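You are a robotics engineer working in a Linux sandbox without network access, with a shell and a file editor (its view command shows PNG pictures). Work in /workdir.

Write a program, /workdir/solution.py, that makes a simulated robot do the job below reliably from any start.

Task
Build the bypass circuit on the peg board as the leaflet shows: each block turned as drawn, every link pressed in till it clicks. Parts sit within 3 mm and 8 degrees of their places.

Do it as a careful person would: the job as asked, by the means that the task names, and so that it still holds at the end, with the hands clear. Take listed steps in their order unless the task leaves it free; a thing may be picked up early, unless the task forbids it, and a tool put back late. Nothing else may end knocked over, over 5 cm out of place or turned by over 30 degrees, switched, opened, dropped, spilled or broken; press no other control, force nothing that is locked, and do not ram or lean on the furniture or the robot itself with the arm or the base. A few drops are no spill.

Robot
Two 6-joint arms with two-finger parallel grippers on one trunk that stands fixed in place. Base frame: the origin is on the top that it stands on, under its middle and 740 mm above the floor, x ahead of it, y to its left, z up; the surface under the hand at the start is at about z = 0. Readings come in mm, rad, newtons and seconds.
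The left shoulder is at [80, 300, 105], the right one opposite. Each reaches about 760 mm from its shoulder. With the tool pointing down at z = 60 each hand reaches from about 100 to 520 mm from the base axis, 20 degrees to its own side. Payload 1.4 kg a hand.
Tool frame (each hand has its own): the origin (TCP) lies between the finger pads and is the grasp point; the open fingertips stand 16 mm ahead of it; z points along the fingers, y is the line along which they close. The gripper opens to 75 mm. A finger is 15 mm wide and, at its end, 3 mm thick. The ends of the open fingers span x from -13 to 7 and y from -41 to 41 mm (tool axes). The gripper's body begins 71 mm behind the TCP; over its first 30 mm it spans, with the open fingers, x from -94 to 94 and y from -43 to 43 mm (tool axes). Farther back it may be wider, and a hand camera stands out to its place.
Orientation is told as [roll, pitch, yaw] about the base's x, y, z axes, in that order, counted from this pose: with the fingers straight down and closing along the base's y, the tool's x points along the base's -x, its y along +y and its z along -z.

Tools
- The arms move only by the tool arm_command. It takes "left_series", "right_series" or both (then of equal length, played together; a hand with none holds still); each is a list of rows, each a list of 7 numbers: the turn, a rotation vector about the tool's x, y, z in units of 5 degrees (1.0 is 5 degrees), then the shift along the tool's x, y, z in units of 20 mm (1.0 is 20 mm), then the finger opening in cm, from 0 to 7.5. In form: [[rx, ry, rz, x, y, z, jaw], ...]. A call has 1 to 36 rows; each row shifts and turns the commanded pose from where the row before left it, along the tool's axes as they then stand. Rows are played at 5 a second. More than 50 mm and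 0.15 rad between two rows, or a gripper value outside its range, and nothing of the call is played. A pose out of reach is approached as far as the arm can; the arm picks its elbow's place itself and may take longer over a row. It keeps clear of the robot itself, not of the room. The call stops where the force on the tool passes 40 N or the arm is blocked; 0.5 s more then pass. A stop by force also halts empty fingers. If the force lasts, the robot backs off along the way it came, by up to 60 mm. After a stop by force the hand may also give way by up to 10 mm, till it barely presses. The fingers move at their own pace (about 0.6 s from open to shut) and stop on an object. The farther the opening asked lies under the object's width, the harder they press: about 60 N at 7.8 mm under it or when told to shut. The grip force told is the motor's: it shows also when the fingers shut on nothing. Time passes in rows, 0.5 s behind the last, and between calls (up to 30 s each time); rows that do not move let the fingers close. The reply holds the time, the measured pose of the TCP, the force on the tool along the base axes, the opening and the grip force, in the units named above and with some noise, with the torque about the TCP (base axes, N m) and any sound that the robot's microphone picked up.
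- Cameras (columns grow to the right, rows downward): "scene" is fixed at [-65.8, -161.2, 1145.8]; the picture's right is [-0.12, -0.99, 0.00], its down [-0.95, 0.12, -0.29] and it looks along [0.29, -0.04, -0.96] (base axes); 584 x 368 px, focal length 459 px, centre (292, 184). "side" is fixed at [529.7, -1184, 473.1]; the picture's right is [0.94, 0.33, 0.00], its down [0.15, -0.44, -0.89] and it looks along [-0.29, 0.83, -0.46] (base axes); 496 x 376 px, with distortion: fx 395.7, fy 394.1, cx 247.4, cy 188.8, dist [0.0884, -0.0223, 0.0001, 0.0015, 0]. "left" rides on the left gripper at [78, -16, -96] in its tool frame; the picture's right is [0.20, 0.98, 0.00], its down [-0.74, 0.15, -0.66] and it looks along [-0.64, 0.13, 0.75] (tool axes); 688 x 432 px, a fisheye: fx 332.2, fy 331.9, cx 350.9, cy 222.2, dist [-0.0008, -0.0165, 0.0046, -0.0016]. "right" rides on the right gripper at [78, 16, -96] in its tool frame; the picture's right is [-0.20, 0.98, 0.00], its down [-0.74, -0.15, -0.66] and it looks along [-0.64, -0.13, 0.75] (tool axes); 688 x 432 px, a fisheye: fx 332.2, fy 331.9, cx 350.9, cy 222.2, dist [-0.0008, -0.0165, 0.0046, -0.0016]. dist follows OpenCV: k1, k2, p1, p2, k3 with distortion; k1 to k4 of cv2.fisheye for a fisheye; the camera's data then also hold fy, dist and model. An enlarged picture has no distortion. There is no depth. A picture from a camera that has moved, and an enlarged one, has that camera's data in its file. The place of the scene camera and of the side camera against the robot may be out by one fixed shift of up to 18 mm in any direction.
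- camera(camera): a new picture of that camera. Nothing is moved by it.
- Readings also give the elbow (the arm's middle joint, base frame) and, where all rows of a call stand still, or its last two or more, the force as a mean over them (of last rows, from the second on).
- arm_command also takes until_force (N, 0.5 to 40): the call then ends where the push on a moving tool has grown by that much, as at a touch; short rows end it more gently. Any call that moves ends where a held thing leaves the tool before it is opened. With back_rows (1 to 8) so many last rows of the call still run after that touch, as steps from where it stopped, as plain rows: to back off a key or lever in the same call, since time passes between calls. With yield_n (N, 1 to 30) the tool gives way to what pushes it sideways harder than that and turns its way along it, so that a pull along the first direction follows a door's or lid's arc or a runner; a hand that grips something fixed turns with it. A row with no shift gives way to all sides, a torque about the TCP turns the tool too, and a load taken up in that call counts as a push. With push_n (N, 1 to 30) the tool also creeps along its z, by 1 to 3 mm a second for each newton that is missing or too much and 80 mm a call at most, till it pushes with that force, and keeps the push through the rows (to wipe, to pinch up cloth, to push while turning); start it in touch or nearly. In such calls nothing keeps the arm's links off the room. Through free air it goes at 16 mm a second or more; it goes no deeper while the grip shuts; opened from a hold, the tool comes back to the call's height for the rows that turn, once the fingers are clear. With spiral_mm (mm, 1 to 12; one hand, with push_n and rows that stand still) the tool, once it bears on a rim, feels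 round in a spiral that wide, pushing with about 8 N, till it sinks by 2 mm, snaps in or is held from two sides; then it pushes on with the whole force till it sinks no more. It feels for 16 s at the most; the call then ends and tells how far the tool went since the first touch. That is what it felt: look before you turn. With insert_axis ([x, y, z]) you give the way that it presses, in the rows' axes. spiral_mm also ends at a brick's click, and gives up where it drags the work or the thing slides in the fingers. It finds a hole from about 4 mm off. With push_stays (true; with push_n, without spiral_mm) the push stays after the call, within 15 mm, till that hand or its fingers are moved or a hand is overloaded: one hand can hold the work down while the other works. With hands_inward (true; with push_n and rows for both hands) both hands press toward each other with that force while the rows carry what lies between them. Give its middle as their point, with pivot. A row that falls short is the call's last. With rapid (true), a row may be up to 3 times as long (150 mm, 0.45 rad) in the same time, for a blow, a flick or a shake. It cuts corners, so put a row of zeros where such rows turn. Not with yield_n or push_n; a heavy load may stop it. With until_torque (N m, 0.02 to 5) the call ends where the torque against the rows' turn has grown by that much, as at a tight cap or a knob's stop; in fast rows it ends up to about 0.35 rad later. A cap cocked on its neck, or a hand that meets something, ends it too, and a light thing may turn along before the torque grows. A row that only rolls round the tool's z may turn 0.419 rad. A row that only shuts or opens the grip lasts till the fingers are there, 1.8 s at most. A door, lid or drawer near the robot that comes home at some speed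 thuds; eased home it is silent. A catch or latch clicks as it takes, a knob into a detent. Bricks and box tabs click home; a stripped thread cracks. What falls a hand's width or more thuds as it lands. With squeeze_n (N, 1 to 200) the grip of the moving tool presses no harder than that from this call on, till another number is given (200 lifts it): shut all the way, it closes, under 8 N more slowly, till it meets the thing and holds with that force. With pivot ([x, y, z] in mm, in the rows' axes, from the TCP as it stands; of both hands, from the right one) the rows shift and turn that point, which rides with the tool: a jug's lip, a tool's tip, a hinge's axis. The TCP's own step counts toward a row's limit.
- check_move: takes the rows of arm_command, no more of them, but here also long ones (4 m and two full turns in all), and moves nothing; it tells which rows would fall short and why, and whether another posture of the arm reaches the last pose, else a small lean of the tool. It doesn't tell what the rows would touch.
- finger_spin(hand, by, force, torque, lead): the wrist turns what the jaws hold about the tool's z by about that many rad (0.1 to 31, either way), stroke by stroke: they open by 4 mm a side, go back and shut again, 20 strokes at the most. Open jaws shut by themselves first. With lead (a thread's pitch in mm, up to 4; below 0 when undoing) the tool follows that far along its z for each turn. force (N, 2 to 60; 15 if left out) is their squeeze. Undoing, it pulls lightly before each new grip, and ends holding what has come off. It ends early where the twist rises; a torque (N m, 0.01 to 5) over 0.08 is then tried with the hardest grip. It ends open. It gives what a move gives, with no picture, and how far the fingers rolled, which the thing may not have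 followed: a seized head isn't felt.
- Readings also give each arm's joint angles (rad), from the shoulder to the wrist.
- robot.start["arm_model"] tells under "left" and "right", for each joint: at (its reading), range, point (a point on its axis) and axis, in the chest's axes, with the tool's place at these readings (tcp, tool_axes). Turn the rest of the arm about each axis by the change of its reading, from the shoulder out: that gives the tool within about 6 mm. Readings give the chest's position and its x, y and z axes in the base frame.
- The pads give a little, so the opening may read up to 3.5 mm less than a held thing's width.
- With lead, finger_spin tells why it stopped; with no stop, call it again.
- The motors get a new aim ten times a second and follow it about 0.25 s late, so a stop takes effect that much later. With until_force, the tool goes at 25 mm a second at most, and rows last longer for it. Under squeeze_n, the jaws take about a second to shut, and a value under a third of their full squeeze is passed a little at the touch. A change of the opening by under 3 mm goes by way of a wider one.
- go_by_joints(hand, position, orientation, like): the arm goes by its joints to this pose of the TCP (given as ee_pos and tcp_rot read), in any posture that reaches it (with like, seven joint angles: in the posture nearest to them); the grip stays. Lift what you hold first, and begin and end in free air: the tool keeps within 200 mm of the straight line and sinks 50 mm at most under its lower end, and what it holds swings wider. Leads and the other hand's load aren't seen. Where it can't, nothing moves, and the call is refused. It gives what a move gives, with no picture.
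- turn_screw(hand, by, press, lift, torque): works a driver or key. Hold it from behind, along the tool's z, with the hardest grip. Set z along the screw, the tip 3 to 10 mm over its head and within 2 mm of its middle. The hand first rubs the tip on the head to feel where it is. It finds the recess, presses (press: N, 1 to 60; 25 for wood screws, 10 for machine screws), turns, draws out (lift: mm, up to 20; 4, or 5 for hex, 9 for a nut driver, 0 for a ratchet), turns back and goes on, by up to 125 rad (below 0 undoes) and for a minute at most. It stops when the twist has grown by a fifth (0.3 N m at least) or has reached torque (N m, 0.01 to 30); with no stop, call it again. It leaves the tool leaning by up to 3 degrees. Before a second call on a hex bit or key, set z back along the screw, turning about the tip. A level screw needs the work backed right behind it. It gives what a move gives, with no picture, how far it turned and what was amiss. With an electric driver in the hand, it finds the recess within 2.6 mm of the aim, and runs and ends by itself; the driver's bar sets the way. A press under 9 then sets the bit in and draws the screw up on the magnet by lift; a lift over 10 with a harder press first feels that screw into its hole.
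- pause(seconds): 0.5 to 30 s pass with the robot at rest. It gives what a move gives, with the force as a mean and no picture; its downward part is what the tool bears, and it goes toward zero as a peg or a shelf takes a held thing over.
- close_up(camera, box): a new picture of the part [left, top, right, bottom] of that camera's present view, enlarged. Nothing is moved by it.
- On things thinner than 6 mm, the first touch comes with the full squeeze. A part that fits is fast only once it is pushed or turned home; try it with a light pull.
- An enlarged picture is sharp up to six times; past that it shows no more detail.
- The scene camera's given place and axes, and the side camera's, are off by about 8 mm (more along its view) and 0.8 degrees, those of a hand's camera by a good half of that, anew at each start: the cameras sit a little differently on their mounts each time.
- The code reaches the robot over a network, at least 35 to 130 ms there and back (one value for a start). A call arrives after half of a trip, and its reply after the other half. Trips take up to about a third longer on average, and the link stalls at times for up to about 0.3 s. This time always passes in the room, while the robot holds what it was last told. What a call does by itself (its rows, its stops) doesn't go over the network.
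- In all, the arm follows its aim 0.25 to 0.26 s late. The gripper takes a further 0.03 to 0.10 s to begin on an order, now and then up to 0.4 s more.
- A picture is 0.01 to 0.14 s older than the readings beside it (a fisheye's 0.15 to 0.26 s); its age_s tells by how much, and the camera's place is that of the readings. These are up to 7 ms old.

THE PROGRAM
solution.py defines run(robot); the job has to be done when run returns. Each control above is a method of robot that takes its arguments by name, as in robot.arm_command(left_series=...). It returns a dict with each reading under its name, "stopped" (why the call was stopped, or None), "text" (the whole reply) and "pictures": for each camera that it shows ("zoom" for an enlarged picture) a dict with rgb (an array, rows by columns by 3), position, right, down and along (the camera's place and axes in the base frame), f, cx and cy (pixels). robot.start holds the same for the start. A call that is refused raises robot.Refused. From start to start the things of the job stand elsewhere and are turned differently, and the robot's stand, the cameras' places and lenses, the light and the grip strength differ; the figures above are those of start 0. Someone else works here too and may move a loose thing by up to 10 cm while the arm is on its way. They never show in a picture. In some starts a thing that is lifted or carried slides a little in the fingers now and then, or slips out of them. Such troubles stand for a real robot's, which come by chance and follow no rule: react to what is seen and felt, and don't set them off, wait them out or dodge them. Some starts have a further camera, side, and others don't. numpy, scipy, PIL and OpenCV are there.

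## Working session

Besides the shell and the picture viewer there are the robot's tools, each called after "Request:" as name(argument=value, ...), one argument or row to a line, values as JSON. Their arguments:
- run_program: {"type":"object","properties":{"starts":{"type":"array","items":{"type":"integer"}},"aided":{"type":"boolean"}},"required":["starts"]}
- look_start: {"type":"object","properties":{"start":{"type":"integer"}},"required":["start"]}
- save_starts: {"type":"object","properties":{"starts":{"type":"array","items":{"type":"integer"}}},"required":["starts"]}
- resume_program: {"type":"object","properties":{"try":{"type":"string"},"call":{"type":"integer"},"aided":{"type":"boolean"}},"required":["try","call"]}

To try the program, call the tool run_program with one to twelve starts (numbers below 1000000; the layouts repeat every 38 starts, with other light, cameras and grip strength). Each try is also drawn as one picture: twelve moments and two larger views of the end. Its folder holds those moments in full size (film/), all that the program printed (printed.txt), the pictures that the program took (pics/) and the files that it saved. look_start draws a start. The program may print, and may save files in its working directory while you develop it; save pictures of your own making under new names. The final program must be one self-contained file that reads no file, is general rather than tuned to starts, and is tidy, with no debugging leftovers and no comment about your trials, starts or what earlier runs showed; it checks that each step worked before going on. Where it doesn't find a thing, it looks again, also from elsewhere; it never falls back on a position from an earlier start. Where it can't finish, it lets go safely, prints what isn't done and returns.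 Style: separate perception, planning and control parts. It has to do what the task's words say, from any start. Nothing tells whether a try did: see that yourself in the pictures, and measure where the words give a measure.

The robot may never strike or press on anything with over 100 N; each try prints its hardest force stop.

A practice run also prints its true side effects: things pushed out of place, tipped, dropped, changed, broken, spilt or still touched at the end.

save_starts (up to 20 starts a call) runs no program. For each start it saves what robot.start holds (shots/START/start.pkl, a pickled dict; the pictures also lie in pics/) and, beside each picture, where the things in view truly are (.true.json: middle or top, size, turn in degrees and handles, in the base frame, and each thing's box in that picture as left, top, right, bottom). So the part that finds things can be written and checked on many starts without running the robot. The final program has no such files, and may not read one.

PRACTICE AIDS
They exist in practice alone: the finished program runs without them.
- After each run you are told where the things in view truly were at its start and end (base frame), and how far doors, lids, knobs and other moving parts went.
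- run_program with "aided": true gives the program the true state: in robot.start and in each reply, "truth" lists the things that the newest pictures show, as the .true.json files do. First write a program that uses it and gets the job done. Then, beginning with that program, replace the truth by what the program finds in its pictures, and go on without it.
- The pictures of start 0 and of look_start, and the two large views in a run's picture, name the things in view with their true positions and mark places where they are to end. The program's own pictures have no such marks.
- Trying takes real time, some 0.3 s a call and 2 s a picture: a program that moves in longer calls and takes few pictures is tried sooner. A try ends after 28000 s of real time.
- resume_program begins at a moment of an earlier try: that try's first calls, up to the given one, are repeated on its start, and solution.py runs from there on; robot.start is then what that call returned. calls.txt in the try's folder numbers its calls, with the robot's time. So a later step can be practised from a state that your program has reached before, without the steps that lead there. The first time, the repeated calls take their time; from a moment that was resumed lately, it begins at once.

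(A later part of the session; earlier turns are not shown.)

```bash
cd /workdir; ls; ls dev src 2>/dev/null; wc -l src/* dev/src/* 2>/dev/null
```

```text
dev
pics
runs
shots
solution.py
src
start0
dev:
__pycache__
boardfit.pkl
boardfit2.pkl
build.py
data.py
dims.py
ed.py
env.py
errm.py
errm2.py
errm3.py
errm4.py
errm5.py
exp1.py
exp2.py
exp3.py
exp4.py
exp5.py
expbase.py
fing0.py
fing1.py
fitboard.py
hand.py
hints.py
inhand.py
kin.py
lib0.py
linkm.py
lint.py
loads.py
m1.png
m2.png
mont.py
ortho0.py
plansim.py
pushes.py
pushtruth.py
refit.py
rl.py
sag.py
scenes.py
selfm.py
selfm2.py
selfm3.py
selfm4.py
servo.py
show.py
showlog.py
stats.py
t.py
t2.py
t3.py
t4.py
t5.py
trace.py
why.py

src:
00_head.py
10_shapes.py
12_parts.py
20_vision.py
22_detect.py
30_arm.py
35_layout.py
40_room.py
45_grasps.py
50_planner.py
60_control.py
65_scout.py
68_handler.py
70_job.py
   129 src/00_head.py
   116 src/10_shapes.py
   173 src/12_parts.py
   207 src/20_vision.py
   202 src/22_detect.py
   157 src/30_arm.py
   232 src/35_layout.py
   176 src/40_room.py
    92 src/45_grasps.py
   197 src/50_planner.py
   190 src/60_control.py
   198 src/65_scout.py
   142 src/68_handler.py
   178 src/70_job.py
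  2389 total
```

```bash
cd /workdir/src; cat 00_head.py 10_shapes.py 12_parts.py
```

```text
"""Build the bypass circuit on the peg board.

Lengths are in mm and angles in rad.  Poses are 4 x 4 matrices.
"""
import collections
import contextlib
import functools
import itertools
import math
from dataclasses import dataclass, field, replace

import cv2
import numpy as np
from scipy.spatial import ConvexHull
from scipy.spatial.transform import Rotation


# ======================================================================
# Geometry
# ======================================================================

DEG = np.pi / 180


def turn(vector):
    return Rotation.from_rotvec(vector).as_matrix()


def turn_vector(matrix):
    return Rotation.from_matrix(matrix).as_rotvec()


def rot_x(angle):
    c, s = np.cos(angle), np.sin(angle)
    return np.array([[1, 0, 0], [0, c, -s], [0, s, c]])


def rot_y(angle):
    c, s = np.cos(angle), np.sin(angle)
    return np.array([[c, 0, s], [0, 1, 0], [-s, 0, c]])


def rot_z(angle):
    c, s = np.cos(angle), np.sin(angle)
    return np.array([[c, -s, 0], [s, c, 0], [0, 0, 1]])


def pose(rotation=np.eye(3), position=(0, 0, 0)):
    result = np.eye(4)
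    result[:3, :3] = rotation
    result[:3, 3] = position
    return result


def shift(x, y, z):
    return pose(position=(x, y, z))


def flat_pose(x, y, yaw, z=0.0):
    return pose(rot_z(yaw), (x, y, z))


def lifted(frame, height):
    return shift(0, 0, height) @ frame


def backed(tool, distance):
    return tool @ shift(0, 0, -distance)


def inverse(frame):
    return pose(frame[:3, :3].T, -frame[:3, :3].T @ frame[:3, 3])


def apply(frame, points):
    return np.asarray(points) @ frame[:3, :3].T + frame[:3, 3]


def twist_pose(twist):
    """The pose of a twist: a rotation vector followed by a shift."""
    return pose(turn(twist[:3]), twist[3:])


def pose_twist(frame):
    return np.concatenate([turn_vector(frame[:3, :3]), frame[:3, 3]])


def pose_gap(a, b):
    """The distance and the angle between two poses."""
    twist = pose_twist(inverse(a) @ b)
    return np.linalg.norm(twist[3:]), np.linalg.norm(twist[:3])


def poses_between(start, end, distance, angle):
    """Poses along a straight line, without its start, no farther apart than the distance and the angle."""
    swing, way = turn_vector(start[:3, :3].T @ end[:3, :3]), end[:3, 3] - start[:3, 3]
    count = int(max(np.linalg.norm(way) / distance, np.linalg.norm(swing) / angle)) + 1
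    return [pose(start[:3, :3] @ turn(swing * share), start[:3, 3] + way * share)
            for share in np.arange(1, count + 1) / count]


def adjoint(frame):
    """The matrix that takes a twist from this frame into the one that it stands in."""
    rotation = frame[:3, :3]
    return np.block([[rotation, np.zeros((3, 3))], [np.cross(frame[:3, 3], rotation.T).T, rotation]])


def turn_onto(a, b):
    """The least turn that takes one unit vector onto another."""
    return turn(unit(np.cross(a, b)) * np.arccos(np.clip(a @ b, -1, 1)))


def yaw_of(frame):
    return np.arctan2(frame[1, 0], frame[0, 0])


def wrap(angle, period=2 * np.pi):
    return (angle + period / 2) % period - period / 2


def unit(vectors):
    return vectors / (np.linalg.norm(vectors, axis=-1, keepdims=True) + 1e-12)


def spread(tilt, yaw, sideways, height):
    """Standard deviations of a twist, from degrees and mm."""
    return np.array([tilt * DEG, tilt * DEG, yaw * DEG, sideways, sideways, height])


# ======================================================================
# Shapes
# ======================================================================

class Solid:
    """A convex body: its bounding planes and points along its edges."""

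    def __init__(self, corners, spacing=1.5, creases=True):
        self.corners = corners = np.asarray(corners, float)
        hull = ConvexHull(corners)
        self.planes = np.unique(hull.equations.round(5), axis=0)
        self.centre = (corners.min(0) + corners.max(0)) / 2
        self.radius = np.linalg.norm(corners - self.centre, axis=1).max()
        rows = []
        for face, others in enumerate(hull.neighbors):
            for k, other in enumerate(others):
                normals = hull.equations[[face, other], :3]
                if other < face or normals[0] @ normals[1] > 0.9999:
                    continue
                a, b = corners[np.delete(hull.simplices[face], k)]
                count = max(1, int(np.linalg.norm(b - a) / spacing))
                for s in (np.arange(count) + 0.5) / count:
                    rows.append([a + s * (b - a), unit(b - a), *normals])
        self.points, self.tangents, self.normal_a, self.normal_b = np.transpose(rows, (1, 0, 2))
        self.hull_points = np.vstack([corners, self.points])
        self.sharp = creases & (np.sum(self.normal_a * self.normal_b, 1) < 0.8)

    def outline(self, eye):
        """Which edge points show from the eye: the silhouette and the sharp creases."""
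        sight = eye - self.points
        a = np.sum(sight * self.normal_a, 1) > 0
        b = np.sum(sight * self.normal_b, 1) > 0
        return (a != b) | (a & b & self.sharp)

    def hides(self, points, eye, margin=0.0):
        """Which points this body, grown by the margin, hides from the eye."""
        start = points @ self.planes[:, :3].T + self.planes[:, 3] - margin
        end = self.planes[:, :3] @ eye + self.planes[:, 3] - margin
        crossing = start / (start - end + 1e-12)
        enter = np.where(start > 0, np.where(end > 0, 2.0, crossing), 0.0).max(1)
        leave = np.where((start <= 0) & (end > 0), crossing, 1.0).min(1)
        return enter < leave


def box(low, high, **options):
    return Solid(list(itertools.product(*zip(low, high))), **options)


def standing_box(size, **options):
    return box(np.multiply(size, (-0.5, -0.5, 0)), np.multiply(size, (0.5, 0.5, 1)), **options)


def coarse_box(low, high):
    return box(low, high, spacing=18.0)


def rounded_box(length, width, bottom, top, corners, fillet, **options):
    """A box with filleted top and bottom edges, and upright edges rounded by one radius at each end."""
    points = []
    for lift in np.radians([0, 45, 90]):
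        inset, rise = fillet * (1 - np.cos(lift)), fillet * (1 - np.sin(lift))
        for angle, (sx, corner), sy in itertools.product(np.arange(5) * np.pi / 8, zip((-1, 1), corners), (-1, 1)):
            x = sx * (length / 2 - corner + (corner - inset) * np.cos(angle))
            y = sy * (width / 2 - corner + (corner - inset) * np.sin(angle))
            points += [(x, y, bottom + rise), (x, y, top - rise)]
    return Solid(np.unique(np.round(points, 6), axis=0), **options)


@dataclass(eq=False)
class Body:
    """A solid at a pose, with a margin round it."""
    solid: Solid
    pose: np.ndarray
    margin: float = 0.0


def hidden(points, eye, bodies):
    """Which points the bodies hide from the eye."""
    result = np.zeros(len(points), bool)
    rays = unit(points - eye)
    for body in bodies:
        offset = apply(body.pose, body.solid.centre) - eye
        near = ~result & (offset @ offset - (rays @ offset) ** 2 < (body.solid.radius + 2 * abs(body.margin)) ** 2)
        if near.any():
            into = inverse(body.pose)
            result[near] = body.solid.hides(apply(into, points[near]), apply(into, eye), body.margin)
    return result


class Shape:
    """A rigid thing as a camera sees it: convex bodies and, on top, a printed pattern."""

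    def __init__(self, solids, marks=None, covers=None, one_sided=True):
        self.solids = solids
        self.marks = marks
        self.one_sided = one_sided
        self.covers = solids if covers is None else covers

    def outline(self, eye):
        """Visible edge points, their tangents and their polarity (1: brighter to the left)."""
        points, tangents, signs = [], [], []
        for solid in self.solids:
            shown = solid.outline(eye)
            for other in self.solids:
                if other is not solid and shown.any():
                    shown[shown] = ~other.hides(solid.points[shown], eye, -0.05)
            points.append(solid.points[shown])
            tangents.append(solid.tangents[shown])
            signs.append(np.zeros(shown.sum()))
        if self.marks is not None and (not self.one_sided or unit(eye - self.marks[0].mean(0))[2] > 0.15):
            points.append(self.marks[0])
            tangents.append(self.marks[1])
            signs.append(np.ones(len(self.marks[0])))
        return np.concatenate(points), np.concatenate(tangents), np.concatenate(signs)


# ======================================================================
# The kit, the leaflet's plan and the gripper
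# ======================================================================

BLOCK_WIDTH, BLOCK_HEIGHT, PORT = 40.0, 18.0, 13.0
LINK_WIDTH, LINK_HEIGHT, PIN_LENGTH, PIN_RADIUS = 12.0, 18.0, 7.0, 2.5
BOARD_SIZE = np.array([204.0, 244.0, 12.0])
RACK_SIZE = np.array([216.0, 168.0, 12.0])
LEAFLET_WIDTH, LEAFLET_LENGTH, LEAFLET_LEAN = 424.0, 304.0, 0.5
PEG_WIDTH, PEG_HEIGHT, PEG_CHAMFER = 18.0, 7.0, 1.6
PRINT_SCALE = 10


def block_print(ports, discs=(), strips=(), width=3.6):
    """The bright print on a block's top, as a picture with x to the right and y down."""
    def pixels(points):
        return np.round((np.array(points, float) + BLOCK_WIDTH / 2) * PRINT_SCALE - 0.5).astype(np.int32)

    image = np.zeros((int(BLOCK_WIDTH * PRINT_SCALE),) * 2, np.uint8)
    for a, b, *own_width in strips:
        a, b = np.array(a, float), np.array(b, float)
        across = unit(b - a)[::-1] * [1, -1] * (own_width[0] if own_width else width) / 2
        cv2.fillConvexPoly(image, pixels([a - across, a + across, b + across, b - across]), 255)
    rings = [(port, 5.15, 255) for port in ports] + [(port, 3.35, 0) for port in ports]
    for centre, radius, value in [(*disc, 255) for disc in discs] + rings:
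        cv2.circle(image, tuple(map(int, pixels(centre))), round(radius * PRINT_SCALE), value, -1)
    return image


def print_outline(image):
    """Points and tangents round the print, with the bright side to their left."""
    points, tangents = [], []
    for contour in cv2.findContours(image, cv2.RETR_LIST, cv2.CHAIN_APPROX_NONE)[0]:
        line = (contour[::-1, 0] + 0.5) / PRINT_SCALE - BLOCK_WIDTH / 2
        points.append(line[::PRINT_SCALE])
        tangents.append(unit(np.roll(line, -5, 0) - np.roll(line, 5, 0))[::PRINT_SCALE])
    return (np.insert(np.concatenate(points), 2, BLOCK_HEIGHT, 1), np.insert(np.concatenate(tangents), 2, 0, 1))


@dataclass(eq=False)
class Kind:
    """A kind of part.  Its frame stands on the table under the upright part's middle."""
    name: str
    shape: Shape
    colour: tuple             # against the table, as logarithms: red over green, blue over green, brightness
    size: np.ndarray
    period: float             # the turn about z after which it looks the same
    is_link: bool
    close_shapes: list        # true enough for an enlarged picture, one for each way round that shows there

    def __post_init__(self):
        self.bounds = standing_box(self.size, spacing=6.0)
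        self.berth = standing_box(self.size + (26, 26, 10), spacing=10.0)   # the room that seating it takes

    @property
    def centre(self):
        """The middle of its body."""
        return np.array([0, 0, (self.size[2] + self.is_link * PIN_LENGTH) / 2])


def block_kind(name, colour, period, image):
    body = rounded_box(BLOCK_WIDTH, BLOCK_WIDTH, 0, BLOCK_HEIGHT, (0.6, 0.6), 0.5, creases=False)
    size = np.array([BLOCK_WIDTH, BLOCK_WIDTH, BLOCK_HEIGHT])
    shape = Shape([body], print_outline(image), [standing_box(size)])
    return Kind(name, shape, colour, size, period, False, [shape])


def link_kind(name, colour, pitch, corners):
    span = pitch - 2 * PORT
    size = np.array([span + LINK_WIDTH, LINK_WIDTH, LINK_HEIGHT])
    body = rounded_box(size[0], LINK_WIDTH, PIN_LENGTH, LINK_HEIGHT, (3.5, 3.5), 1.1, spacing=1.0)
    pin = [(radius * np.cos(angle), radius * np.sin(angle), z) for angle in np.arange(10) * np.pi / 5
           for radius, z in ((1.1, 0), (PIN_RADIUS, 1.6), (PIN_RADIUS, PIN_LENGTH))]
    pins = [Solid(np.add(pin, (x, 0, 0)), spacing=1.0, creases=False) for x in (-span / 2, span / 2)]
    cover = box([-size[0] / 2, -LINK_WIDTH / 2, PIN_LENGTH], [size[0] / 2, LINK_WIDTH / 2, size[2]])
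    close_shapes = [Shape([rounded_box(size[0], LINK_WIDTH, PIN_LENGTH, LINK_HEIGHT, ends, 0.55, spacing=0.7), *pins])
                    for ends in sorted({corners, corners[::-1]})]
    return Kind(name, Shape([body, *pins], covers=[cover]), colour, size, np.pi, True, close_shapes)


EAST, NORTH, WEST, SOUTH, MIDDLE = (PORT, 0), (0, PORT), (-PORT, 0), (0, -PORT), (0, 0)
WELL_PRINT = block_print([EAST], [((-7.2, 0), 9.2)], [(MIDDLE, EAST)])
COIL_STRIPS = [(WEST, (-3.9, 0)), ((-5, 0), (-5, 15.4)), ((-5, 14.3), (0, 14.3)), ((0, 15.4), (0, -15.4)),
               ((0, -14.3), (5, -14.3)), ((5, -15.4), (5, 0)), ((3.9, 0), EAST)]

INLET = block_kind("inlet block", (-0.47, 0.65, -0.6), 2 * np.pi, WELL_PRINT)
OUTLET = block_kind("outlet block", (0.38, 0.72, -0.48), 2 * np.pi, WELL_PRINT)
TEE = block_kind("tee block", (0.24, -1.25, -0.42), 2 * np.pi,
                 block_print([EAST, NORTH, SOUTH], strips=[(MIDDLE, EAST), (NORTH, SOUTH)]))
ELBOW = block_kind("elbow block", (0.68, -0.78, -0.52), 2 * np.pi,
                   block_print([EAST, NORTH], strips=[(MIDDLE, EAST), (MIDDLE, NORTH)]))
COIL = block_kind("coil block", (-0.72, -0.45, -0.73), np.pi, block_print([EAST, WEST], strips=COIL_STRIPS, width=2.2))
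SENSOR = block_kind("sensor block", (0.04, 0.07, -1.18), np.pi,
                    block_print([EAST, WEST], strips=[(WEST, EAST), ((0, -14.4), (0, 14.4), 10.4)]))
WHITE_LINK = link_kind("short link", (0.055, 0.03, 0.2), 60, (2.8, 5.0))
RED_LINK = link_kind("long link", (1.3, 0.05, -0.9), 72, (5.0, 5.0))
KINDS = [INLET, OUTLET, TEE, ELBOW, COIL, SENSOR, WHITE_LINK, RED_LINK]


@dataclass(eq=False)
class Slot:
    """Where the leaflet puts a part.  The board's x points away from the robot, its y to the left."""
    step: int
    kind: Kind
    x: float
    y: float
    degrees: float

    @property
    def pose(self):
        height = BOARD_SIZE[2] + self.kind.is_link * (BLOCK_HEIGHT - PIN_LENGTH)
        return flat_pose(self.x, self.y, self.degrees * DEG, height)

    def lies_on(self, other):
        return self.kind.is_link > other.kind.is_link and math.dist((self.x, self.y), (other.x, other.y)) < BLOCK_WIDTH

    def __str__(self):
        return f"{self.kind.name} at ({self.x}, {self.y}) on the board"


SLOTS = [
    Slot(2, INLET, 0, 90, -90), Slot(2, TEE, 0, 30, 90), Slot(2, OUTLET, 0, -30, -90), Slot(2, TEE, 0, -90, 90),
    Slot(3, ELBOW, 72, 30, 180), Slot(3, COIL, 72, -30, 90), Slot(3, ELBOW, 72, -90, 90),
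    Slot(3, ELBOW, -72, 30, -90), Slot(3, SENSOR, -72, -30, 90), Slot(3, ELBOW, -72, -90, 0),
    *[Slot(4, RED_LINK, x, y, 0) for x in (36, -36) for y in (30, -90)],
    *[Slot(4, WHITE_LINK, x, y, 90) for x, y in ((0, 60), (0, -60), (72, 0), (72, -60), (-72, 0), (-72, -60))],
]

PLATE = Shape([rounded_box(BOARD_SIZE[0], BOARD_SIZE[1], 0, BOARD_SIZE[2], (2.0, 2.0), 1.5, spacing=3.0, creases=False)],
              covers=[standing_box(BOARD_SIZE, spacing=6.0)])
PEG = Shape([Solid([(sx * half, sy * half, z) for sx in (-1, 1) for sy in (-1, 1) for half, z in (
    (PEG_WIDTH / 2, 0), (PEG_WIDTH / 2, PEG_HEIGHT - PEG_CHAMFER), (PEG_WIDTH / 2 - PEG_CHAMFER, PEG_HEIGHT))])])
RACK = Shape([standing_box(RACK_SIZE, spacing=3.0)])
TAB = standing_box((26, 24, 6))
LEAFLET_TOP = LEAFLET_LENGTH * np.array([np.sin(LEAFLET_LEAN), 0, np.cos(LEAFLET_LEAN)])
LEAFLET = Shape([Solid([(x + depth, y, z) for x, _, z in (np.zeros(3), LEAFLET_TOP) for depth in (0, 1)
                        for y in (-LEAFLET_WIDTH / 2, LEAFLET_WIDTH / 2)], spacing=6.0, creases=False)])
LEAFLET_STAND = Solid([(x, y, z) for x, _, z in (np.zeros(3), LEAFLET_TOP, (LEAFLET_TOP[0] + 30, 0, 0))
                       for y in (-LEAFLET_WIDTH / 2, LEAFLET_WIDTH / 2)], spacing=20.0)
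MAST = [Body(solid, np.eye(4), 3.0) for solid in (
    Solid([(55 * np.cos(a), 55 * np.sin(a), z) for a in np.arange(12) * np.pi / 6 for z in (0, 45)], spacing=18.0),
    coarse_box((-38, -38, 0), (38, 38, 100)),
    Solid([(x + dx, dy, z) for x, z in ((0, 90), (-210, 580)) for dx in (-24, 24) for dy in (-22, 22)], spacing=18.0))]
ARM_PLATES = [Body(coarse_box((-38, -102, 0), (38, 102, 4)), shift(60, 300 * side, 0)) for side in (-1, 1)]

# A finger in the tool's frame, with y counted outward from half the opening.
FINGER_SECTIONS = [  # z, least x, most x, least y, most y
    (16, -7, 6, -0.2, 2.8), (-11, -30, 6.2, 0.9, 7.6), (-46, -66, 6.2, 2.2, 22.5), (-62, -66, 6.2, 2.2, 26)]
FINGER_EDGES = np.array([
    [(5.73, -0.24, 15.61), (6.0, 2.69, 16.37)], [(6.0, 2.69, 16.37), (6.05, 7.58, -11.0)],
    [(6.05, 7.58, -11.0), (6.21, 22.12, -46.15)], [(-50.33, 2.15, -34.0), (-6.88, -0.32, 14.52)]])
FINGER_PIECES = {side: [Solid([(x, side * y, z) for z, *limits in pair for x in limits[:2] for y in limits[2:]])
                        for pair in zip(FINGER_SECTIONS, FINGER_SECTIONS[1:])] for side in (-1, 1)}
PALM = box((-96, -66, -101), (8, 66, -52))
FINGERTIP, PAD_MIDDLE = 16.0, -1.0


def finger_silhouette(opening):
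    """The outline that the open fingers show to their camera."""
    points, tangents = [], []
    for side, (a, b) in itertools.product((-1, 1), FINGER_EDGES):
        for share in np.linspace(0.1, 0.9, 2 + int(np.linalg.norm(b - a) / 2)):
            points.append((a + share * (b - a) + [0, opening / 2, 0]) * [1, side, 1])
            tangents.append(unit(b - a) * [side, 1, side])
    return Shape([], (np.array(points), np.array(tangents)), one_sided=False)


def gripper_blockers(tool, opening, margin=1.0):
    """The gripper as it hides things from a camera."""
    return [Body(PALM, tool, margin)] + [Body(piece, tool @ shift(0, side * opening / 2, 0), margin)
                                         for side, pieces in FINGER_PIECES.items() for piece in pieces]
```

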